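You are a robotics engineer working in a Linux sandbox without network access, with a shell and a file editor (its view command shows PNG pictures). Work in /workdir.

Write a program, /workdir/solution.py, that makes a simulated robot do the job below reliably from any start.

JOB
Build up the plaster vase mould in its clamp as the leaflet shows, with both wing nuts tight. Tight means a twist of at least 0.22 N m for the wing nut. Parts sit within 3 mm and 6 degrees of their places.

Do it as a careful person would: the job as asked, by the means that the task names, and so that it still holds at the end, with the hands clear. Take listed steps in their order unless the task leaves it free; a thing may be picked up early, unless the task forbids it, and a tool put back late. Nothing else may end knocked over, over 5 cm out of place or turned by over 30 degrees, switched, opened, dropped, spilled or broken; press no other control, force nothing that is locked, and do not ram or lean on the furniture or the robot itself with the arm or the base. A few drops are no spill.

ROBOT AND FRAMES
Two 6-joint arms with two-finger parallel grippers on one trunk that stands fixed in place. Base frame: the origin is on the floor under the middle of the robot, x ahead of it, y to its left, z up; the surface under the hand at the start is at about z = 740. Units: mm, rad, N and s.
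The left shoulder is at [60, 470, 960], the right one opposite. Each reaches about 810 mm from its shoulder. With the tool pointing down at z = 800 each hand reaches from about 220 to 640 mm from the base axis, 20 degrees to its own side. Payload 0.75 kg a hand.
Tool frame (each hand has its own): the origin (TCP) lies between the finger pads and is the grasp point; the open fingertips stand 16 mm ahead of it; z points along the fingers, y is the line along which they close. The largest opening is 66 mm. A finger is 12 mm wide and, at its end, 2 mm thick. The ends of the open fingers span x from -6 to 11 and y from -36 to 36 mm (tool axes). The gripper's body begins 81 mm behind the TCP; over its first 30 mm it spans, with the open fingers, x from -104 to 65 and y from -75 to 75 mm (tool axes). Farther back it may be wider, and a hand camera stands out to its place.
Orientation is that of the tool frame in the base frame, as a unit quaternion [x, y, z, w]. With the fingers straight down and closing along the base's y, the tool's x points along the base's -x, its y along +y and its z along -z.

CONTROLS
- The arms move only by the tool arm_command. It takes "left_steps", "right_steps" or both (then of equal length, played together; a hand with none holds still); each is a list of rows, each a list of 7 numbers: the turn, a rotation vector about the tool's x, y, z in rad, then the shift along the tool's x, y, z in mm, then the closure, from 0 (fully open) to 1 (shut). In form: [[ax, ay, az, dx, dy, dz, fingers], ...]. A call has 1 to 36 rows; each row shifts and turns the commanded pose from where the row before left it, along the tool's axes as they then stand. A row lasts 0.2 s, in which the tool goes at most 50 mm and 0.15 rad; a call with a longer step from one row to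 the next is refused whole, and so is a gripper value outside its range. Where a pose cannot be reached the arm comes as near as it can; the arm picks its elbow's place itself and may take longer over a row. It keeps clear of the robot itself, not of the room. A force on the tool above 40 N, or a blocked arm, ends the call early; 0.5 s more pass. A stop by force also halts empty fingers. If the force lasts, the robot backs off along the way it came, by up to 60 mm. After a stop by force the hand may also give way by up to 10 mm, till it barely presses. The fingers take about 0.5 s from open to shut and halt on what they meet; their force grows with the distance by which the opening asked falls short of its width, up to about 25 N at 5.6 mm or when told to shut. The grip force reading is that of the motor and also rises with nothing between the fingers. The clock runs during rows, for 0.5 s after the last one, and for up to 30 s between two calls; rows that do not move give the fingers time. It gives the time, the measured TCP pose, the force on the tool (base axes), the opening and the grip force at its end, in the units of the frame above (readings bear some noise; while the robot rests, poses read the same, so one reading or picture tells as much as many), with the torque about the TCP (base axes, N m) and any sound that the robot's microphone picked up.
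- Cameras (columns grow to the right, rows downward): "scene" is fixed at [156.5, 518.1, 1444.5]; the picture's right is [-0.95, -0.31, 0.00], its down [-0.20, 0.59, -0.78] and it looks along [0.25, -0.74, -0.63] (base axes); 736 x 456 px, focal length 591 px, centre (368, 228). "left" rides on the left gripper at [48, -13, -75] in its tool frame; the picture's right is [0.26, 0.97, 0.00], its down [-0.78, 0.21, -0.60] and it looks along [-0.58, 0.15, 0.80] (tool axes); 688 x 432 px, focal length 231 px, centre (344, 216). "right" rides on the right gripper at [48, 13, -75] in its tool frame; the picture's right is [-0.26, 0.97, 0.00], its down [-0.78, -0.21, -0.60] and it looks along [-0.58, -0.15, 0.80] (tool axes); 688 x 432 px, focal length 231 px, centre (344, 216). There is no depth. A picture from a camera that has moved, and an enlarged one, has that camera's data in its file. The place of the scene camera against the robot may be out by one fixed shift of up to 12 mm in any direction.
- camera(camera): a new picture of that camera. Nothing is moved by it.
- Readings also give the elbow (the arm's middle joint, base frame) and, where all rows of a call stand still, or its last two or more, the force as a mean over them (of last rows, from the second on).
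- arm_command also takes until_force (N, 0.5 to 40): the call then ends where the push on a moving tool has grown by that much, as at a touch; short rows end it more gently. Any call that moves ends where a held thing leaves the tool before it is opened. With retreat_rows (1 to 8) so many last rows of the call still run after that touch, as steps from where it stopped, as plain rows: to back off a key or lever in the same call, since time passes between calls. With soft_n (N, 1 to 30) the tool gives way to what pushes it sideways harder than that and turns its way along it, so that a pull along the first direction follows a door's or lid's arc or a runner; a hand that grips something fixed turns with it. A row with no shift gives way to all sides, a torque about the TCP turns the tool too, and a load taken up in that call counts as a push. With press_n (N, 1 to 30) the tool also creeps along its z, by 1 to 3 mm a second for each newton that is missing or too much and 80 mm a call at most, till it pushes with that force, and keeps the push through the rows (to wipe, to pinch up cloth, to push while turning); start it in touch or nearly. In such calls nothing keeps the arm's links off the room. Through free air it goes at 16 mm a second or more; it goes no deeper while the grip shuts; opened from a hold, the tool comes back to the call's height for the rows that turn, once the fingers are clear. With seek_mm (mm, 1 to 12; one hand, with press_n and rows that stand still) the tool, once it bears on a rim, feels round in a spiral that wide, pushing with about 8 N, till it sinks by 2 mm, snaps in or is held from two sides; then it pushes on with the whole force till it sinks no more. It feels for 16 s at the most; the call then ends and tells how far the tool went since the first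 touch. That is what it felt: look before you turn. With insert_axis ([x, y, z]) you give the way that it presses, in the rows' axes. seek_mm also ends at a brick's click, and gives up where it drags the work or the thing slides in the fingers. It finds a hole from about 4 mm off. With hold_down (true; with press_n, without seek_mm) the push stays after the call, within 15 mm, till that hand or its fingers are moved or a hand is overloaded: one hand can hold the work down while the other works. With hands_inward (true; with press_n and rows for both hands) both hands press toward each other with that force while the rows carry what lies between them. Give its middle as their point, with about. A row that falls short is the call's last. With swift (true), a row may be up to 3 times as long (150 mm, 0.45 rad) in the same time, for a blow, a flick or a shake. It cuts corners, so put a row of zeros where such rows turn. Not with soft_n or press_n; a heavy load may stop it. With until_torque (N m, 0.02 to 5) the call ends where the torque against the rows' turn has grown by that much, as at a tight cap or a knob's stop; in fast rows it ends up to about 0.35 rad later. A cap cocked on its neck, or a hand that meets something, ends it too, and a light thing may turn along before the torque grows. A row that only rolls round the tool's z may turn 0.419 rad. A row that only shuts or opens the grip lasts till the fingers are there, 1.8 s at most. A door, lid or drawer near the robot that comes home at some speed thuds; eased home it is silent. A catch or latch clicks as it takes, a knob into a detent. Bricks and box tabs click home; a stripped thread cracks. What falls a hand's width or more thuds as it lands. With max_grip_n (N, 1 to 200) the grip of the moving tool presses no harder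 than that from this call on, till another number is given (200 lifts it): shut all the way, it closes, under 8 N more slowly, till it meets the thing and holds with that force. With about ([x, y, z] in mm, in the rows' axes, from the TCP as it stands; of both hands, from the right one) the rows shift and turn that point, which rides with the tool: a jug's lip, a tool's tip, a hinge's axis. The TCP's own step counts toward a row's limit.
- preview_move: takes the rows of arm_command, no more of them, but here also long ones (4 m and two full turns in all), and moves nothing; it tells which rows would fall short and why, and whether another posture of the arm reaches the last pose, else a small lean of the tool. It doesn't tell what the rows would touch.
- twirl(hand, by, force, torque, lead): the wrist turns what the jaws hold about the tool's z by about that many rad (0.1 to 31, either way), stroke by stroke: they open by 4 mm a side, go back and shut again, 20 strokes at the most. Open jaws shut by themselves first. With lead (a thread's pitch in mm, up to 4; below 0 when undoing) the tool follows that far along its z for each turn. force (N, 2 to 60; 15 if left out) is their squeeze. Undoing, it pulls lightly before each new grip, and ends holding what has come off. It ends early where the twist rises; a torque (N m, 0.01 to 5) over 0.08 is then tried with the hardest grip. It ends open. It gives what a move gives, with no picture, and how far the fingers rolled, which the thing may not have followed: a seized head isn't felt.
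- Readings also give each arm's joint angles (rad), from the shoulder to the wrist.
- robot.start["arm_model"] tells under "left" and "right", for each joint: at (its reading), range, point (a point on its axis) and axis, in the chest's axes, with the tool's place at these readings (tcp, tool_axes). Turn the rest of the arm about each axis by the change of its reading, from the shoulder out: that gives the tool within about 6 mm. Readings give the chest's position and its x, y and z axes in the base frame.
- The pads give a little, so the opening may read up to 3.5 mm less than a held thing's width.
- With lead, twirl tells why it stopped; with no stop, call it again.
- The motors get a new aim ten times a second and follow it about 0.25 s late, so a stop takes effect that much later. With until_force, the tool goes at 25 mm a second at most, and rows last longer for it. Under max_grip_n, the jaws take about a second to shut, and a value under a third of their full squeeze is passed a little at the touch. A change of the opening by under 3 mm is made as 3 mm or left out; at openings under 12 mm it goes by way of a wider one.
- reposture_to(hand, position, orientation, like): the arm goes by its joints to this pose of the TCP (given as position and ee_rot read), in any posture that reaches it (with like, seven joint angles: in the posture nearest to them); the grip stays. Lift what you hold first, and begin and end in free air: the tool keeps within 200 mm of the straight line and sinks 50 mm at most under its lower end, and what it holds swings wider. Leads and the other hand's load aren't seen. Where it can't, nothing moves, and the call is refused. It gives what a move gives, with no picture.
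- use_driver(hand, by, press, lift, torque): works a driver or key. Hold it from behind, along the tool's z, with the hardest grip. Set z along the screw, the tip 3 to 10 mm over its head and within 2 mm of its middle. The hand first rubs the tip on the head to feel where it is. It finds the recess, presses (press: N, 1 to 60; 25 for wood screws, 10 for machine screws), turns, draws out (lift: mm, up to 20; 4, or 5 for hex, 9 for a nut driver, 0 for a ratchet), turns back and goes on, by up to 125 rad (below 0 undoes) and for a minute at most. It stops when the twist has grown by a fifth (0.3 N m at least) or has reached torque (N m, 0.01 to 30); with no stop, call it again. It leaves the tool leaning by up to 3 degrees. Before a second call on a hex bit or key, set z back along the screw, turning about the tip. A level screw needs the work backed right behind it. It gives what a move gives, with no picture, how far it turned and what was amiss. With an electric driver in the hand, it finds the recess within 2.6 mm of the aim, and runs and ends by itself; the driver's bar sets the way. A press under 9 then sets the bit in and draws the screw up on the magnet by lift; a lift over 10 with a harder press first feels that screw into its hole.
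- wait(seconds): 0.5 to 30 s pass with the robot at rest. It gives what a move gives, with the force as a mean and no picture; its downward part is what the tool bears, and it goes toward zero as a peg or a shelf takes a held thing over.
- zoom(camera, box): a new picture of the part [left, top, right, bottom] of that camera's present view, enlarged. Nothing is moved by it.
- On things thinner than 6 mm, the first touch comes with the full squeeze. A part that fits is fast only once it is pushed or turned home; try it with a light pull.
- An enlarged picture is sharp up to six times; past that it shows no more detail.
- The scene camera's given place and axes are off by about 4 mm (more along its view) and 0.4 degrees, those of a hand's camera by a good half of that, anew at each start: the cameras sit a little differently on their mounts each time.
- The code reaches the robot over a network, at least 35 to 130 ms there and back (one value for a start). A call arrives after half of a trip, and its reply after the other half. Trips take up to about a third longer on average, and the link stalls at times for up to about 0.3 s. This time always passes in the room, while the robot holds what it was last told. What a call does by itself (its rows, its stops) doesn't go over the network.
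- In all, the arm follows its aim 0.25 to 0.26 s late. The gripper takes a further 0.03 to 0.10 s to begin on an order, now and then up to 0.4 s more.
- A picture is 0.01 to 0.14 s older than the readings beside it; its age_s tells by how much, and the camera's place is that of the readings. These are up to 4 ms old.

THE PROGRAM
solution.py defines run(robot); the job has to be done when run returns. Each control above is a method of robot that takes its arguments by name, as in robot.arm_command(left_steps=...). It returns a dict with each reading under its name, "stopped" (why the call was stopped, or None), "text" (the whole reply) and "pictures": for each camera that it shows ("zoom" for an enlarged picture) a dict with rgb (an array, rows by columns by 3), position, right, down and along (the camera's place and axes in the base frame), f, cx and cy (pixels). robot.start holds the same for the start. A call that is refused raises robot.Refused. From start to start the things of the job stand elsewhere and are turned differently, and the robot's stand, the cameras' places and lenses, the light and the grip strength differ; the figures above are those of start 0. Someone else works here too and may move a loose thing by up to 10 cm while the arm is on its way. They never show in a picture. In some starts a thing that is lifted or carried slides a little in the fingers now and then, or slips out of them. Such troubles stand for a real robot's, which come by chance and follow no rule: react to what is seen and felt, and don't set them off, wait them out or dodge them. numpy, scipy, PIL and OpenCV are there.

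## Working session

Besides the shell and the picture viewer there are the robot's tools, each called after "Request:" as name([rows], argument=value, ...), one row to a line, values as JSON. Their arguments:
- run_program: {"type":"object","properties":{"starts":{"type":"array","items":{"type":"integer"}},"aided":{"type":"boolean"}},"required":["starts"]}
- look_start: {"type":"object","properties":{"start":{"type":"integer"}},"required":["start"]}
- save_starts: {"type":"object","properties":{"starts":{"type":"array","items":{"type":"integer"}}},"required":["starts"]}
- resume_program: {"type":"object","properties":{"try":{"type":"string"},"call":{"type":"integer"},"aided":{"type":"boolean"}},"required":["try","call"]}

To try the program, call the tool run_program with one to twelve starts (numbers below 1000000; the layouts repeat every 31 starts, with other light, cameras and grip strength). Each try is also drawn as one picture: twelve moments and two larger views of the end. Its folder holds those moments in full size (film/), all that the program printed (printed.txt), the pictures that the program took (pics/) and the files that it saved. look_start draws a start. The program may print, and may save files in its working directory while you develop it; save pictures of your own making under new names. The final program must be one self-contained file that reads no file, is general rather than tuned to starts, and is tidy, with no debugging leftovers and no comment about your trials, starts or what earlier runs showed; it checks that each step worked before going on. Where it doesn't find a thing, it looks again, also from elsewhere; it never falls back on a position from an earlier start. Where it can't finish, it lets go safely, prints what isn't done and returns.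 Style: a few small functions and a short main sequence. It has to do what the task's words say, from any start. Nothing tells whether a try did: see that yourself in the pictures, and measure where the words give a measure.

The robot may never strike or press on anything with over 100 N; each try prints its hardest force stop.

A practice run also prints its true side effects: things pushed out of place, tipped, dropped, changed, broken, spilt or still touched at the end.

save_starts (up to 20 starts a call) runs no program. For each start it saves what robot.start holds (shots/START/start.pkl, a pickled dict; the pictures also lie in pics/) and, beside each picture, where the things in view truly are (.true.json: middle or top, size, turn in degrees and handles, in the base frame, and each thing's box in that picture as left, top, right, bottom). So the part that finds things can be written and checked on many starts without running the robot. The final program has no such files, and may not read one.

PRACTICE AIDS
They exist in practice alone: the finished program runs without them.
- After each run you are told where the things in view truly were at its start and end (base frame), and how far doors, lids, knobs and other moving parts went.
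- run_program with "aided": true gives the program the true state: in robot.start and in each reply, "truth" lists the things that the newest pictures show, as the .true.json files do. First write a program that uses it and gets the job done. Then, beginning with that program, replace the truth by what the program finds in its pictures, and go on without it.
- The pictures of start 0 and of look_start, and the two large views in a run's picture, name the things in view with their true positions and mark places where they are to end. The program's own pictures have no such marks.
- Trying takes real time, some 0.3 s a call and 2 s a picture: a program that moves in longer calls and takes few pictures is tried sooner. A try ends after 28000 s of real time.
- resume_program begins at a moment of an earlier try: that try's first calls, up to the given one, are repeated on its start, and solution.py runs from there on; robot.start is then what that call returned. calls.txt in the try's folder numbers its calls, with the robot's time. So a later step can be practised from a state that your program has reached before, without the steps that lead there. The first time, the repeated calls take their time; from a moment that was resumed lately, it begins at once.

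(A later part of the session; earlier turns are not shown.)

```bash
cd /workdir && cat src/s9*.py src/s5*.py
```

```text
# ------------------------------------------------------------------- job

def assign_seats(world):
    """Where the parts go, as the leaflet shows. Each is centred on those that it stands on."""
    def on(*things):
        def base():
            middle = np.mean([(t if t.placed and t.pose is not None else world.clamp).pose[:2, 3] for t in things], 0)
            return shift(*middle - world.clamp.pose[:2, 3]) @ world.clamp.pose
        return base

    def places(z, count, x=0, first=0):
        return shift(x, 0, z) @ turn(Z, first + np.arange(count) * 2 * PI / count)

    clamp, foot, mould = on(world.clamp), on(world.foot, world.foot, world.clamp), on(*world.halves)
    world.halves.sort(key=lambda half: -half.pose[0, 3])
    world.nuts.sort(key=lambda nut: nut.pose[1, 3])
    world.foot.seat = Seat(clamp, places(18, 2), 8, 6, .8, 1.6)
    world.halves[0].seat = Seat(foot, places(36, 1, first=PI), 10, 4, .8, 2, 2)
    world.halves[1].seat = Seat(foot, places(36, 1), 10, 4, .8, 2, 4)
    world.band.seat = Seat(mould, places(80.5, 2), 36, 36, .8, 2.5)
    world.collar.seat = Seat(mould, places(108.5, 24), 8, 8, .7, 2)
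    world.bar.seat = Seat(clamp, places(138.5, 2), 24, 24, .5, 2.5)
    for nut, x in zip(world.nuts, (-ROD_X, ROD_X)):
        nut.seat = Seat(clamp, places(159, 24, x), 3, 3, .5, 3)


def fetch_forward(world):
    """Moves the later parts out from behind the clamp while the hands can still get at them."""
    stack = [world.foot, *world.halves, world.band, world.collar, world.bar]
    for k, thing in enumerate([*stack[3:], *world.nuts], 3):
        search_for_lost(world)
        ahead = [(t.shape, world.clamp.pose @ t.seat.places[0]) for t in stack[:k]]
        x, y = thing.pose[:2, 3] - world.clamp.pose[:2, 3]
        if x > 50 and abs(y) < 190 and not thing.relays and find_plan(world, thing, ahead):
            with contextlib.suppress(Trouble):
                bring(world, thing, ahead)
            if thing.holder:
                put_aside(world, thing.holder)


def close_mould(world):
    """Sets in the far half, slides the near one against it, and sees that neither has shifted the other."""
    search_for_lost(world)
    if not find_plan(world, world.halves[0]):
        world.halves.reverse()
        world.halves[0].seat, world.halves[1].seat = world.halves[1].seat, world.halves[0].seat
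    for k, half in enumerate(world.halves * 3):
        if not bring(world, half) and k > 1:
            return


def fasten(world, nut, torque):
    for _ in range(3):
        bring(world, nut)
        if screw(world, nut, torque):
            return
    raise Trouble("a wing nut does not get tight")


def build(world):
    find_clamp(world)
    search_for_lost(world)
    assign_seats(world)
    fetch_forward(world)
    bring(world, world.foot)
    fetch_forward(world)
    close_mould(world)
    for thing in world.band, world.collar, world.bar:
        bring(world, thing)
    fasten(world, world.nuts[0], SNUG)
    fasten(world, world.nuts[1], TIGHT)
    fasten(world, world.nuts[0], TIGHT)


def withdraw(world, arm):
    """Puts down what the hand still holds, and takes the hand clear of the work."""
    for _ in range(3):
        with contextlib.suppress(Trouble):
            if arm.held:
                put_aside(world, arm)
    with contextlib.suppress(Trouble):
        if arm.held:
            arm.move(shift(z=-arm.held.shape.lowest(world.where(arm.held))) @ arm.tool(), until_force=8)
            let_go(arm, arm.width + 12)
        park(world, arm)


def run(robot):
    world = World(robot)
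    try:
        build(world)
        print("The mould is built up in its clamp and both wing nuts are tight.")
    except (Trouble, robot.Refused) as trouble:
        missing = [thing.name for thing in world.things[1:] if not thing.placed]
        print(f"Not finished: {trouble}. Not in place: {', '.join(missing) or 'nothing'}. The wing nuts are not both tight.")
    for arm in world.arms:
        withdraw(world, arm)

# ------------------------------------------------------------------ world

LYING = shift(z=8.45) @ turn(X, PI / 2)
NUT_RESTS = [LYING, np.eye(4), LYING @ turn(Z, .36), LYING @ turn(Z, -.36),
             shift(y=-11) @ turn(X, .6) @ shift(y=11) @ LYING]


class Thing:
    """A part. Its pose is in the base frame, or in its holder's tool frame; None while it is lost.
    rests are the ways it can lie on the table; until it is disturbed it lies in the first."""

    def __init__(self, name, shape, rests=(np.eye(4),)):
        self.name, self.shape, self.rests = name, shape, rests
        self.pose = self.holder = self.slot = self.seat = None
        self.support, self.relays, self.misses, self.placed, self.disturbed = 0.0, 0, 0, False, False

    def on_table(self, spread):
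        """Spread of its pose where it lies loose."""
        rolls = self.disturbed and len(self.rests) > 1
        return [spread, spread, .6, 2, 2, spread + 12, 12] if rolls else [spread, spread, .2, .2, .2, spread]


class World:
    """What is known of the arms and the things, with one covariance for all of it."""

    def __init__(self, robot):
        self.robot = robot
        self.arms = [Arm(robot, side) for side in ("right", "left")]
        self.clamp, self.foot = Thing("clamp", clamp_shape()), Thing("foot piece", foot_shape())
        self.halves = [Thing("mould half", half_shape()) for _ in range(2)]
        self.band, self.collar = Thing("band", band_shape()), Thing("collar", collar_shape())
        self.bar = Thing("bar", bar_shape())
        self.nuts = [Thing("wing nut", nut_shape(), NUT_RESTS) for _ in range(2)]
        self.things = [self.clamp, self.bar, self.band, self.foot, *self.halves, self.collar, *self.nuts]
        self.fingers = Thing("fingers", None)
        start = 0
        for item in [*self.arms, *self.things, self.fingers]:
            item.slot = np.arange(start, start + (len(Arm.SPREAD) if item in self.arms else 6))
            start += len(item.slot)
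        self.covariance = np.diag(np.r_[Arm.SPREAD, Arm.SPREAD, np.zeros(start - 2 * len(Arm.SPREAD))] ** 2)
        self.leaflet = shift(125, -55)
        self.last = {arm: arm.tool() for arm in self.arms}

    def put(self, thing, T, spread, holder=None):
        """Takes a thing to be at T, give or take spread: mm along and degrees about the outer axes,
        and perhaps degrees about its own z."""
        thing.pose, thing.holder = T, holder
        self.covariance[thing.slot, :] = self.covariance[:, thing.slot] = 0
        self.loosen(thing, spread)

    def loosen(self, thing, spread, axis=None):
        """Allows for a thing having moved; one that is held turns about the fingertips. axis stands in for its z."""
        axes = np.vstack([np.diag(np.repeat([1, DEG], 3)), np.r_[0, 0, 0, thing.pose[:3, 2] if axis is None else axis] * DEG])
        root = np.array(spread)[:, None] * axes[:len(spread)]
        if thing.holder:
            root[3:, :3] = np.cross(root[3:, 3:], thing.pose[:3, 3] - TIPS)
        self.covariance[np.ix_(thing.slot, thing.slot)] += root.T @ root

    def where(self, thing):
        return thing.holder.tool() @ thing.pose if thing.holder else thing.pose

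    def camera(self, arm):
        return arm.tool() @ arm.lens @ pose(arm.error[Arm.MOUNT])

    def other(self, arm):
        return self.arms[arm is self.arms[0]]

    def relative(self, arm, thing):
        """A thing's pose before an arm's camera, and how it changes with the filter's state."""
        slots = np.r_[self.arms[0].slot, self.arms[1].slot, thing.slot]
        steps = 1e-5 * np.eye(len(slots) + 1, len(slots), -1)
        error = {a: a.error + steps[:, a.slot] for a in self.arms}
        T = nudge(thing.pose, steps[:, -6:])
        if thing.holder:
            T = thing.holder.tool(error=error[thing.holder]) @ T
        M = inv(arm.tool(error=error[arm]) @ arm.lens @ pose(error[arm][:, Arm.MOUNT])) @ T
        G = np.zeros((6, len(self.covariance)))
        G[:, slots] = vector(inv(M[0]) @ M[1:]).T / 1e-5
        return M[0], G

    def blockers(self, arm, but=None):
        back = inv(self.camera(arm))
        found = [(t.shape, back @ self.where(t), .5) for t in self.things if t.pose is not None and t is not but]
        hands = [a for a in self.arms if (a.held or a is arm) and not (but is self.fingers and a is but.holder)]
        return [(finger_shape(a.width), back @ a.tool(), 1.5) for a in hands] + found

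    def compare(self, arm, thing, anew=False):
        """Fits one thing in an arm's last picture; None if it is out of sight. anew also tries it
        as if nothing but the fingers hid it, for it may lie elsewhere than thought."""
        M, G = self.relative(arm, thing)
        blockers = self.blockers(arm, thing)
        fits = [fit(arm.view, thing.shape, M, G @ self.covariance @ G.T, blockers, first)
                for first in (blockers, blockers[:1])[:1 + anew]]
        return max(filter(None, fits), key=lambda found: found.evidence, default=None), G

    def measure(self, arm, thing, anew=False):
        """Learns from a thing in an arm's last picture. Returns whether it is there; None if it is out of sight."""
        found, G = self.compare(arm, thing, anew)
        thing.support = found.support if found else 0.0
        if thing.support > .5:
            self.learn(G, found.H, found.b)
        return found and found.support > .5

    def choose(self, arm, thing, guesses):
        """Takes that one of some (pose, spread, bonus) which an arm's last picture bears out best.
        Returns whether the thing is clearly there."""
        def merit(guess):
            self.put(thing, *guess[:2])
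            found = self.compare(arm, thing)[0]
            return guess[2] - np.log(1.05 - found.support) if found else -np.inf

        self.put(thing, *max(guesses, key=merit)[:2])
        self.measure(arm, thing)
        return thing.support > .6

    def learn(self, G, H, b):
        P = self.covariance
        gain = P @ G.T @ inv(np.eye(6) + H @ G @ P @ G.T)
        P = P - gain @ H @ G @ P
        self.covariance, change = (P + P.T) / 2, gain @ b
        for other in self.arms:
            other.error += change[other.slot]
        for other in self.things:
            if other.pose is not None:
                other.pose = nudge(other.pose, change[other.slot])

    def moved(self, arm):
        """Lets the local part of an arm's error fade with the way since its last picture."""
        v = vector(inv(self.last[arm]) @ arm.tool())
        keep, slot = np.exp(-.05 - (norm(v[:3]) + 150 * norm(v[3:])) / 200), arm.slot[Arm.DRIFT]
        arm.error[Arm.DRIFT] *= keep
        self.covariance[slot, :] *= keep
        self.covariance[:, slot] *= keep
        self.covariance[slot, slot] += (1 - keep ** 2) * Arm.SPREAD[Arm.DRIFT] ** 2
        self.last[arm] = arm.tool()

    def doubt(self, arm):
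        """Allows for an arm standing farther from its place than usual."""
        slot = arm.slot[Arm.DRIFT]
        self.covariance[slot, slot] += (3 * Arm.SPREAD[Arm.DRIFT]) ** 2

    def see(self, arm, anew=None):
        """Measures all that should be in an arm's last picture, nearest first. Returns which things were there."""
        other, eye = self.other(arm), self.camera(arm)
        if other.held:
            self.doubt(other)
        for hand in [arm] * (not arm.held) + [other] * bool(other.held):
            self.fingers.shape = finger_shape(hand.width)
            self.put(self.fingers, np.eye(4), [.1, .1, .1, .05, .05, .05], hand)
            self.measure(arm, self.fingers)
        known = sorted((t for t in self.things if t.pose is not None), key=lambda t: norm((self.where(t) - eye)[:3, 3]))
        return {thing: self.measure(arm, thing, thing is anew) for thing in known}
```

```bash
cd /workdir && cat src/s3*.py src/s4*.py src/s6*.py
```

```text
# ------------------------------------------------------------------- arms

class Arm:
    """One arm: its kinematics, what is known of their errors, and its motion."""

    SPREAD = np.r_[[.05] * 6, [.05] * 4, [4] * 3, [.008] * 3, 1.8, 1.8, 4, [.005] * 3, [1] * 3, [.004] * 3]
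    ZERO, FLEX, BASE, MOUNT, DRIFT = slice(0, 6), slice(6, 10), slice(10, 16), slice(16, 22), slice(22, 28)
    SAG, PLAY = np.array([0, -.008, 0, 0, 0, 0]), np.array([.003, .019, .005, .004, .004, .003])

    def __init__(self, robot, side):
        self.robot, self.side, self.sign, self.view = robot, side, 1 if side == "left" else -1, None
        start, model = robot.start, robot.start["arm_model"][side]
        shoulder, elbow, wrist = np.array(model["point"])[[1, 3, 5]]
        self.base = shift(*(shoulder + start["chest position"]))
        self.links = norm(elbow - shoulder), norm(wrist - elbow), norm(model["tcp"] - wrist)
        self.error = np.zeros(len(self.SPREAD))
        self.read(start)
        joints = [0, 1, 3, 4, 5, 6]
        zero = (self.q - np.array(start[side + "_joint angles"])[joints]) * [0, 1, 1, 0, 0, 0]
        self.low, self.high = np.array(model["range"])[joints].T + zero + [[.07], [-.07]]
        self.low[[2, 4]] = .3, .3
        self.aim, self.closure, self.held, self.grasp = self.q.copy(), 0.0, None, None
        self.sag, self.way = self.SAG, np.zeros(6)
        self.lens = inv(self.forward(self.q)) @ camera_pose(start["pictures"][side])

    def frames(self, q):
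        """Frames of the shoulder, elbow, forearm, wrist and tool at joint angles q."""
        q = np.moveaxis(q, -1, 0)
        shoulder = self.base @ turn(Z, q[0]) @ turn(Y, q[1])
        elbow = shoulder @ shift(z=self.links[0]) @ turn(Y, q[2])
        forearm = elbow @ shift(z=self.links[1]) @ turn(Z, q[3])
        wrist = forearm @ turn(Y, q[4])
        return shoulder, elbow, forearm, wrist, wrist @ turn(Z, q[5]) @ shift(z=self.links[2])

    def forward(self, q):
        return self.frames(q)[-1]

    def inverse(self, T):
        a, b, hand = self.links
        x, y, z = np.moveaxis(T[..., :3, 3] - hand * T[..., :3, 2] - self.base[:3, 3], -1, 0)
        bend = np.arccos(np.clip((x * x + y * y + z * z - a * a - b * b) / (2 * a * b), -1, 1))
        pan = np.arctan2(y, x)
        lift = np.arctan2(np.hypot(x, y), z) - np.arctan2(b * np.sin(bend), a + b * np.cos(bend))
        W = turn(Y, -lift - bend) @ turn(Z, -pan) @ T
        return np.stack([pan, lift, bend, np.arctan2(W[..., 1, 2], W[..., 0, 2]),
                         np.arccos(np.clip(W[..., 2, 2], -1, 1)), np.arctan2(W[..., 2, 1], -W[..., 2, 0])], -1)

    def slack(self, q, error):
        """How far the joints truly stand from their readings: wrong zeros and bending under weight."""
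        frames = self.frames(q)
        weight = frames[-1][..., :3, 3] - 120 * frames[-1][..., :3, 2]
        lever = [(np.cross(weight - F[..., :3, 3], [0, 0, -1]) * F[..., :3, axis]).sum(-1)
                 for F, axis in zip(frames, (Y, Y, Z, Y))]
        out = error[..., self.ZERO] + 0 * q
        out[..., 1:5] += error[..., self.FLEX] * np.stack(lever, -1) / 500
        return out

    def footing(self, error):
        return self.base @ pose(error[..., self.BASE]) @ inv(self.base)

    def tool(self, q=None, error=None):
        """True pose of the tool at readings q."""
        q, error = self.q if q is None else q, self.error if error is None else error
        return self.footing(error) @ self.forward(q + self.slack(q, error)) @ pose(error[..., self.DRIFT])

    def joints(self, T):
        """Readings at which the tool truly stands at T, and whether the arm can go there."""
        true = self.inverse(inv(self.footing(self.error)) @ T @ inv(pose(self.error[self.DRIFT])))
        q = true - self.slack(true - self.slack(true, self.error), self.error)
        return q, ((q > self.low) & (q < self.high)).all(-1) & (true[..., 2] > .1)

    def read(self, reply):
        T = shift(*reply[self.side + "_position"])
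        T[:3, :3] = Rotation.from_quat(reply[self.side + "_ee_rot"]).as_matrix()
        self.reply, self.q = reply, self.inverse(T)
        self.width, self.twist = reply[self.side + "_gripper_width"], -T[:3, 2] @ reply[self.side + "_ft_torque"]

    def rows(self, aim):
        """Rows that take the joints' aim to a new one."""
        limit = .4 if np.allclose(aim[:5], self.aim[:5], atol=1e-9) else .14
        for count in itertools.count(2):
            T = self.forward(np.linspace(self.aim, aim, count))
            steps = vector(inv(T[:-1]) @ T[1:]).round(7)
            if norm(steps[:, :3], axis=1).max() < 45 and norm(steps[:, 3:], axis=1).max() < limit:
                self.aim = np.array(aim)
                return [[*v[3:], *v[:3], self.closure] for v in steps.tolist()]

    def send(self, aims, **options):
        """Plays joint aims as rows. Returns why it was stopped, or None."""
        rows = [row for aim in aims for row in self.rows(aim)]
        for i in range(0, len(rows), 36):
            self.read(self.robot.arm_command(**{self.side + "_steps": rows[i:i + 36]}, **options))
            if self.reply["stopped"]:
                self.aim = self.q.copy()
                return self.reply["stopped"]
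        return None

    def lag(self):
        """How far the joints rest from their aim, beyond their friction."""
        return self.aim - self.q - self.PLAY * self.way

    def settle(self, share):
        """Learns the sag in free air. Too large a lag means that the robot has changed the aim itself."""
        self.sag = self.sag + share * (self.lag() - self.sag)
        if (abs(self.lag() - self.SAG) > [.02, .045, .03, .025, .025, .025]).any():
            self.aim, self.sag = self.aim - self.lag() + self.SAG, self.SAG

    def follow(self, path, touching=False, **options):
        """Drives the joints along a path, aiming past it by their friction and sag."""
        aims = []
        for step, q in zip(np.diff([self.q, *path], axis=0), path):
            self.way = np.clip(self.way + step / .002, -1, 1)
            aims.append(q + self.sag + self.PLAY * self.way)
        stopped = self.send([*aims, aims[-1]], **options)
        if stopped and not options:
            raise Trouble(f"the {self.side} arm was stopped: {stopped}")
        if not stopped and not touching:
            self.settle(.6)
        return stopped

    def move(self, *poses, step=8.0, **options):
        """Goes straight from pose to pose."""
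        poses = [self.tool(), *poses]
        path, possible = self.joints(np.concatenate([line(A, B, step) for A, B in zip(poses, poses[1:])]))
        if abs(np.diff([self.q, *path], axis=0)).max() > 1 or not np.isfinite(path).all():
            raise Trouble(f"the {self.side} arm cannot go straight there")
        return self.follow(np.clip(path, self.low - [.03, .03, .03, .03, .1, .03], self.high + .03), **options)

    def offset(self, T, point, q=None):
        """The shift of a point of the tool, and the turn, that would bring the tool to T."""
        now = self.tool(q)
        return np.concatenate([(apply(T, point[None]) - apply(now, point[None]))[..., 0, :],
                               vector(T @ inv(now))[..., 3:]], -1)

    def trim(self, T, point, within, tries=8):
        """Corrects the pose until each part of its offset lies within the given bounds.
        The joints move by jerks, so the finer ones do most of it."""
        jerk = np.array([.003, .006, .013, .006, .009, .005])
        for _ in range(tries):
            miss = self.offset(T, point) / within
            if abs(miss).max() < 1 or abs(self.lag() - self.sag).max() > .035:
                break
            J = (miss - self.offset(T, point, self.q + 1e-4 * np.eye(6)) / within).T / 1e-4
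            choices = []
            for used in itertools.product((0, 1), repeat=6):
                K = J * used
                step = np.linalg.solve(K.T @ K + 200 * np.eye(6), K.T @ miss)
                left = ((miss - K @ step) ** 2).sum() + ((K * jerk) ** 2).sum() / 12 + 200 * step @ step
                choices.append((left, used, step))
            step = min(choices[1:])[2]
            step *= min(1, .04 / abs(step).max())
            way = np.where(abs(step) > 1e-6, np.sign(step), self.way)
            aim = self.aim + step + self.PLAY * (way - self.way)
            self.way = way
            if self.send([aim, aim]):
                raise Trouble(f"the {self.side} arm was stopped: {self.reply['stopped']}")
        return abs(self.offset(T, point) / within).max() < 1

    def raised(self, q, up):
        """Joints q with the hand raised by the shoulder alone, which moves it without sideways jerks."""
        return q - np.multiply.outer(up, np.eye(6)[1]) / norm((self.forward(q) - self.base)[:2, 3])

    def sink(self, depth):
        """Lowers the hand by the shoulder alone, till it has gone that deep or bears lightly on something."""
        floor = self.tool()[2, 3] - depth
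        self.follow(self.raised(self.q, -np.linspace(0, depth, int(abs(depth) / 2) + 2)[1:]), touching=True)
        for _ in range(2):
            if self.tool()[2, 3] > floor + 1.5:
                self.send(self.raised(self.aim, [-1.5, -3, -3]))

    def roll(self, by, **options):
        """Turns the last joint alone, slowly. Returns why it was stopped, or None."""
        turns = np.linspace(0, by, int(abs(by) / .13) + 2)[1:]
        self.way[5] = np.sign(by)
        return self.send(self.aim + np.outer([*turns, by], np.eye(6)[5]), **options)

    def grip(self, opening, force=200):
        self.closure = float(np.clip(1 - opening / OPEN, 0, 1))
        self.send([self.aim] * 3, max_grip_n=force)


def camera_pose(picture):
    T = shift(*picture["position"])
    T[:3, :3] = Rotation.from_matrix(np.transpose([picture[k] for k in ("right", "down", "along")])).as_matrix()
    return T


# ----------------------------------------------------------------- vision

class View:
    """One picture, prepared for matching edges."""

    def __init__(self, picture):
        self.f, self.centre = picture["f"], np.array([picture["cx"], picture["cy"]]) - .5
        self.rgb = cv2.GaussianBlur(np.asarray(picture["rgb"], np.float32), (0, 0), .7) + 4
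        self.image = 16 * np.sqrt(self.rgb)
        self.size = np.array(self.rgb.shape[1::-1])
        smooth = cv2.GaussianBlur(self.image, (0, 0), .8).clip(0, 255).astype(np.uint8)
        gx, gy = (cv2.Sobel(smooth, cv2.CV_32F, *d) for d in ((1, 0), (0, 1)))
        slope = np.arctan2(2 * (gx * gy).sum(2), (gx * gx - gy * gy).sum(2)) / 2 + PI / 2
        edge = cv2.Canny(smooth, 16, 28, L2gradient=True) > 0
        self.distance = np.array([cv2.distanceTransform(
            np.uint8(~(edge & (abs(wrap(slope - k * PI / 8, PI)) < .3))), cv2.DIST_L2, 3) for k in range(8)])

    def project(self, points):
        return self.f * points[..., :2] / np.maximum(points[..., 2:], 1) + self.centre

    def inside(self, pixels):
        return ((pixels > 3) & (pixels < self.size - 4)).all(-1)

    def index(self, pixels):
        return tuple(np.moveaxis(np.clip(pixels + .5, 0, self.size - 1).astype(int), -1, 0)[::-1])

    def trace(self, shape, M, which):
        """Pixels of some edge points of a shape at camera poses M, and the edges' directions there."""
        pixels = self.project(apply(M, shape.points[which]))
        return pixels, self.project(apply(M, shape.points[which] + shape.along[which])) - pixels

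    def closeness(self, shape, M, which, blur):
        """For each pose and edge point: from 0 to 1, how near an edge of the same direction lies."""
        pixels, along = self.trace(shape, M, which)
        slope = np.round(np.arctan2(along[..., 1], along[..., 0]) * 8 / PI).astype(int) % 8
        return self.inside(pixels) / (1 + (self.distance[(slope, *self.index(pixels))] / blur) ** 2)

    def match(self, shape, M, which, reach):
        """For each edge point: how many pixels off the nearest clear edge lies, how clear it is,
        and how that offset changes as the shape moves."""
        pixels, along = self.trace(shape, M, which)
        spacing = norm(along, axis=1) + 1e-9
        along /= spacing[:, None]
        normal = along[:, ::-1] * [1, -1]
        k = np.arange(-reach - 1.5, reach + 1.6, .5)
        across = pixels[:, None] + k[:, None] * normal[:, None]
        profile = sum(cv2.remap(self.image, np.float32(across + s * along[:, None]), None, cv2.INTER_LINEAR,
                                borderMode=cv2.BORDER_REPLICATE) for s in (-1.5, 0, 1.5)) / 3
        step = norm(profile[:, 2:] - profile[:, :-2], axis=2) / 3 ** .5
        before, here, after, k = step[:, :-2], step[:, 1:-1], step[:, 2:], k[2:-2]
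        merit = (here >= after) * (here > before) * (here > 2) * np.sqrt(np.minimum(here, 25))
        merit = merit * np.exp(-.5 * (k / (.6 * reach)) ** 2)
        best = np.arange(len(pixels)), merit.argmax(1)
        a, b, c = before[best], here[best], after[best]
        offset = k[best[1]] + .5 * np.clip(.5 * (a - c) / np.minimum(a - 2 * b + c, -1e-6), -1, 1)
        weight = (merit[best] > 0) * np.sqrt(np.minimum(b, 12) / 12) * np.minimum(1, spacing * shape.step / 4)
        P = apply(M, shape.points[which])
        pull = np.c_[normal, -(normal * P[:, :2]).sum(1) / P[:, 2]] * self.f / P[:, 2:] @ M[:3, :3]
        return offset, weight, np.c_[pull, np.cross(shape.points[which], pull)]


def visible(view, shape, M, blockers):
    """Edge points of a shape that the picture shows. blockers are (shape, camera pose, margin)."""
    points = apply(M, shape.points)
    which = np.flatnonzero(shape.facing(inv(M)[:3, 3]) & (points[:, 2] > 20) & view.inside(view.project(points)))
    for other, N, margin in [(shape, M, -.15), *blockers]:
        back = inv(N)
        which = which[~other.hides(apply(back, points[which]), back[:3, 3], margin)]
    return which


def climb(view, shape, M, root, which):
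    """Coarse search among the poses M @ pose(root @ u), with u of unit spread. Returns the best u."""
    random, best = np.random.default_rng(0), np.zeros((1, 6))
    pixels = view.trace(shape, M @ pose(np.vstack([np.zeros(6), root.T])), which[:60])[0]
    spread = np.sqrt(((pixels[1:] - pixels[0]) ** 2).sum((0, 2)).mean())
    width = 1.0
    while spread * width > 1.5:
        count = int(np.clip(150 * spread * width, 300, 4000))
        u = np.vstack([best, best[random.integers(len(best), size=count)] + width * random.normal(size=(count, 6))])
        score = view.closeness(shape, M @ pose(u @ root.T), which[:120], 1 + spread * width / 5).mean(1)
        best = u[np.argsort(.004 * (u * u).sum(1) - score)[:12]]
        width /= 2
    return best[0]


def normal_equations(offset, weight, J, edge):
    """Least squares for matched edge points, of which those on one edge share part of their error."""
    A, shared = np.c_[J, offset], weight * (np.unique(edge)[:, None] == edge)
    N = A.T * weight @ A - (shared @ A).T / (shared.sum(1) + .25 ** -2) @ (shared @ A)
    return N[:6, :6], N[:6, 6]


Fit = collections.namedtuple("Fit", "H b support evidence")


def fit(view, shape, M, covariance, blockers, first_blockers):
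    """Fits a shape, thought to lie at camera pose M. Gives the information matrix and vector for its
    offset from M and the share of its edges found; or None if it is out of sight."""
    which = visible(view, shape, M, first_blockers)
    if len(which) < 25:
        return None
    root = np.linalg.cholesky(covariance + 1e-12 * np.eye(6))
    u = climb(view, shape, M, root, which)
    for reach in (4, 3, 2.5, 2, 2):
        found = M @ pose(root @ u)
        if reach in (4, 2.5):
            which = visible(view, shape, found, blockers)
            if len(which) < 25:
                return None
        offset, weight, J = view.match(shape, found, which, reach)
        support = np.mean((weight > 0) & (abs(offset) < 1.2))
        H, b = normal_equations(offset, weight / (1 + (offset / (.35 * reach)) ** 2) ** 2 / .5 ** 2, J, shape.edge[which])
        b = b + H @ root @ u
        u = np.linalg.solve(root.T @ H @ root + np.eye(6), root.T @ b)
    trust = inv(np.eye(6) + H * np.repeat([.15, .0015], 3) ** 2)
    return Fit(trust @ H, trust @ b, support, (support - .5) * len(which))


# ----------------------------------------------------------------- search

class Shot:
    """A picture with its camera's pose, split by colour for searching."""

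    def __init__(self, world, arm, zone):
        view = self.view = arm.view
        self.back = inv(world.camera(arm))
        self.anchor = None if world.clamp.pose is None else self.back @ world.clamp.pose
        self.open = ~self.cover(finger_shape(arm.width), self.back @ arm.tool())
        table = view.project(apply(self.back, lattice(zone, 10, TABLE)))
        table = view.index(table[view.inside(table) & self.open[view.index(table)]])
        level = np.median(view.rgb[table], 0) if len(table[0]) else view.rgb.mean((0, 1))
        r, g, b = np.moveaxis(np.log(view.rgb / level), 2, 0)
        warm, green = r - b, g - (r + b) / 2
        self.colours = {"blue": warm < -.5, "wood": (abs(warm - .62) < .33) & (green < .13),
                        "brass": (warm > .5) & (green > .14), "plaster": (r + g + b > .6) & (abs(warm) < .22)}

    def cover(self, shape, M):
        mask = silhouette([self.view.project(apply(M, corners)) for corners in shape.corners], self.view.size[::-1])
        return cv2.dilate(mask, np.ones((5, 5))) > 0

    def focus(self, world, colour):
        """Prepares a search for a colour, leaving out the known things that have it."""
        if self.anchor is not None:
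            self.back = self.anchor @ inv(world.clamp.pose)
        self.free = self.open.copy()
        for thing in world.things:
            if thing.shape.colour == colour and thing.pose is not None and not thing.holder:
                self.free &= ~self.cover(thing.shape, self.back @ thing.pose)
        self.mask = self.colours[colour] & self.free
        self.near = cv2.dilate(np.uint8(self.mask), np.ones((7, 7))) > 0

    def votes(self, shape, T, count, blur):
        """For each pose: how many of some edge points find an edge of the right colour, and how many could."""
        M, which = self.back @ T, slice(count)
        eyes = -np.einsum("kji,kj->ki", M[:, :3, :3], M[:, :3, 3])
        pixels = self.view.project(apply(M, shape.points[which]))
        index = self.view.index(pixels)
        shown = shape.facing(eyes, which) & self.view.inside(pixels) & self.free[index]
        found = self.view.closeness(shape, M, which, blur) * (.4 + .6 * self.near[index])
        return np.array([(found * shown).sum(1), shown.sum(1)])


def silhouette(solids, size):
    mask = np.zeros(size, np.uint8)
    for pixels in solids:
        cv2.fillConvexPoly(mask, cv2.convexHull(np.int32(pixels.clip(-9999, 9999).round())), 1)
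    return mask


def lattice(zone, step, z):
    (x0, y0), (x1, y1) = zone
    x, y = np.mgrid[x0:x1:step, y0:y1:step]
    return np.c_[x.ravel(), y.ravel(), np.full(x.size, z)]


def likely_places(shape, rest, shots, zone):
    """Poses on the table at which the pictures show a patch of a thing's colour and outline."""
    centre, step = apply(rest, shape.middle[None])[0], np.clip(shape.radius / 10, 3, 7)
    points = lattice(zone, step, TABLE + min(apply(rest, shape.wire)[:, 2].max(), shape.top))
    coloured, shown = np.zeros((2, len(points)))
    for shot in shots:
        pixels = shot.view.project(apply(shot.back, points))
        inside, index = shot.view.inside(pixels), shot.view.index(pixels)
        coloured, shown = coloured + (inside & shot.mask[index]), shown + (inside & shot.free[index])
    share = (coloured / (shown + .3)).reshape(len(np.unique(points[:, 0])), -1)
    yaws = np.linspace(0, 2 * PI, int(max(24, shape.radius / 1.8)), endpoint=False)
    turned, n = turn(Z, yaws) @ shift(*-centre[:2]) @ rest, int(1.3 * shape.radius / step)
    stamps = [silhouette([apply(T, c)[:, 1::-1] / step + n for c in shape.corners], (2 * n + 1,) * 2) for T in turned]
    match = np.array([cv2.filter2D(share, -1, s - s.mean(), borderType=cv2.BORDER_CONSTANT) for s in stamps])
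    yaw, place = np.divmod(np.argsort(-match, None)[:6000], len(points))
    return shift(*points[place, :2].T, TABLE) @ turned[yaw]


def mishaps(world, thing):
    """How a thing that has fallen may lie: leaning on something or on top of it, a half also on its end."""
    tipped = [turn(axis, angle) for axis in (X, Y) for angle in (-.17, .17)]
    T = np.array(tipped + [turn(Y, PI / 2), turn(Y, -PI / 2)] * (thing in world.halves)) @ thing.rests[0]
    return [*shift(z=-thing.shape.lowest(shift(z=TABLE) @ T)) @ T, shift(z=15) @ thing.rests[0]]


def search(world, thing, shots, zone, fallen=False):
    """The pose on the table that explains the pictures best, and its score from 0 to 1."""
    shape, random = thing.shape, np.random.default_rng(0)
    for shot in shots:
        shot.focus(world, shape.colour)

    def best(T, count, blur, keep):
        found, shown = sum(shot.votes(shape, T, count, blur) for shot in shots)
        score = found / (shown + .06 * count)
        return T[np.argsort(-score)[:keep]], score.max()

    rests = mishaps(world, thing) if fallen else thing.rests[:None if thing.disturbed else 1]
    T = np.concatenate([best(likely_places(shape, rest, shots, zone), 60, 3, 150)[0] for rest in rests])
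    spread = np.array([1, 1, .6 * fallen, fallen, fallen, 1]) * np.repeat([1, 1.5 / shape.radius], 3)
    for count, blur, keep, step in np.repeat([(60, 3, 150, 3), (100, 2, 40, 1.5), (200, 1.5, 10, .8)], 1 + 2 * fallen, 0):
        T = best(T, int(count), blur, int(keep))[0]
        T = np.concatenate([T, nudge(np.repeat(T, 16, 0), random.normal(size=(16 * len(T), 6)) * step * spread)])
    T, score = best(T, 400, 1.2, 1)
    return T[0], score
```

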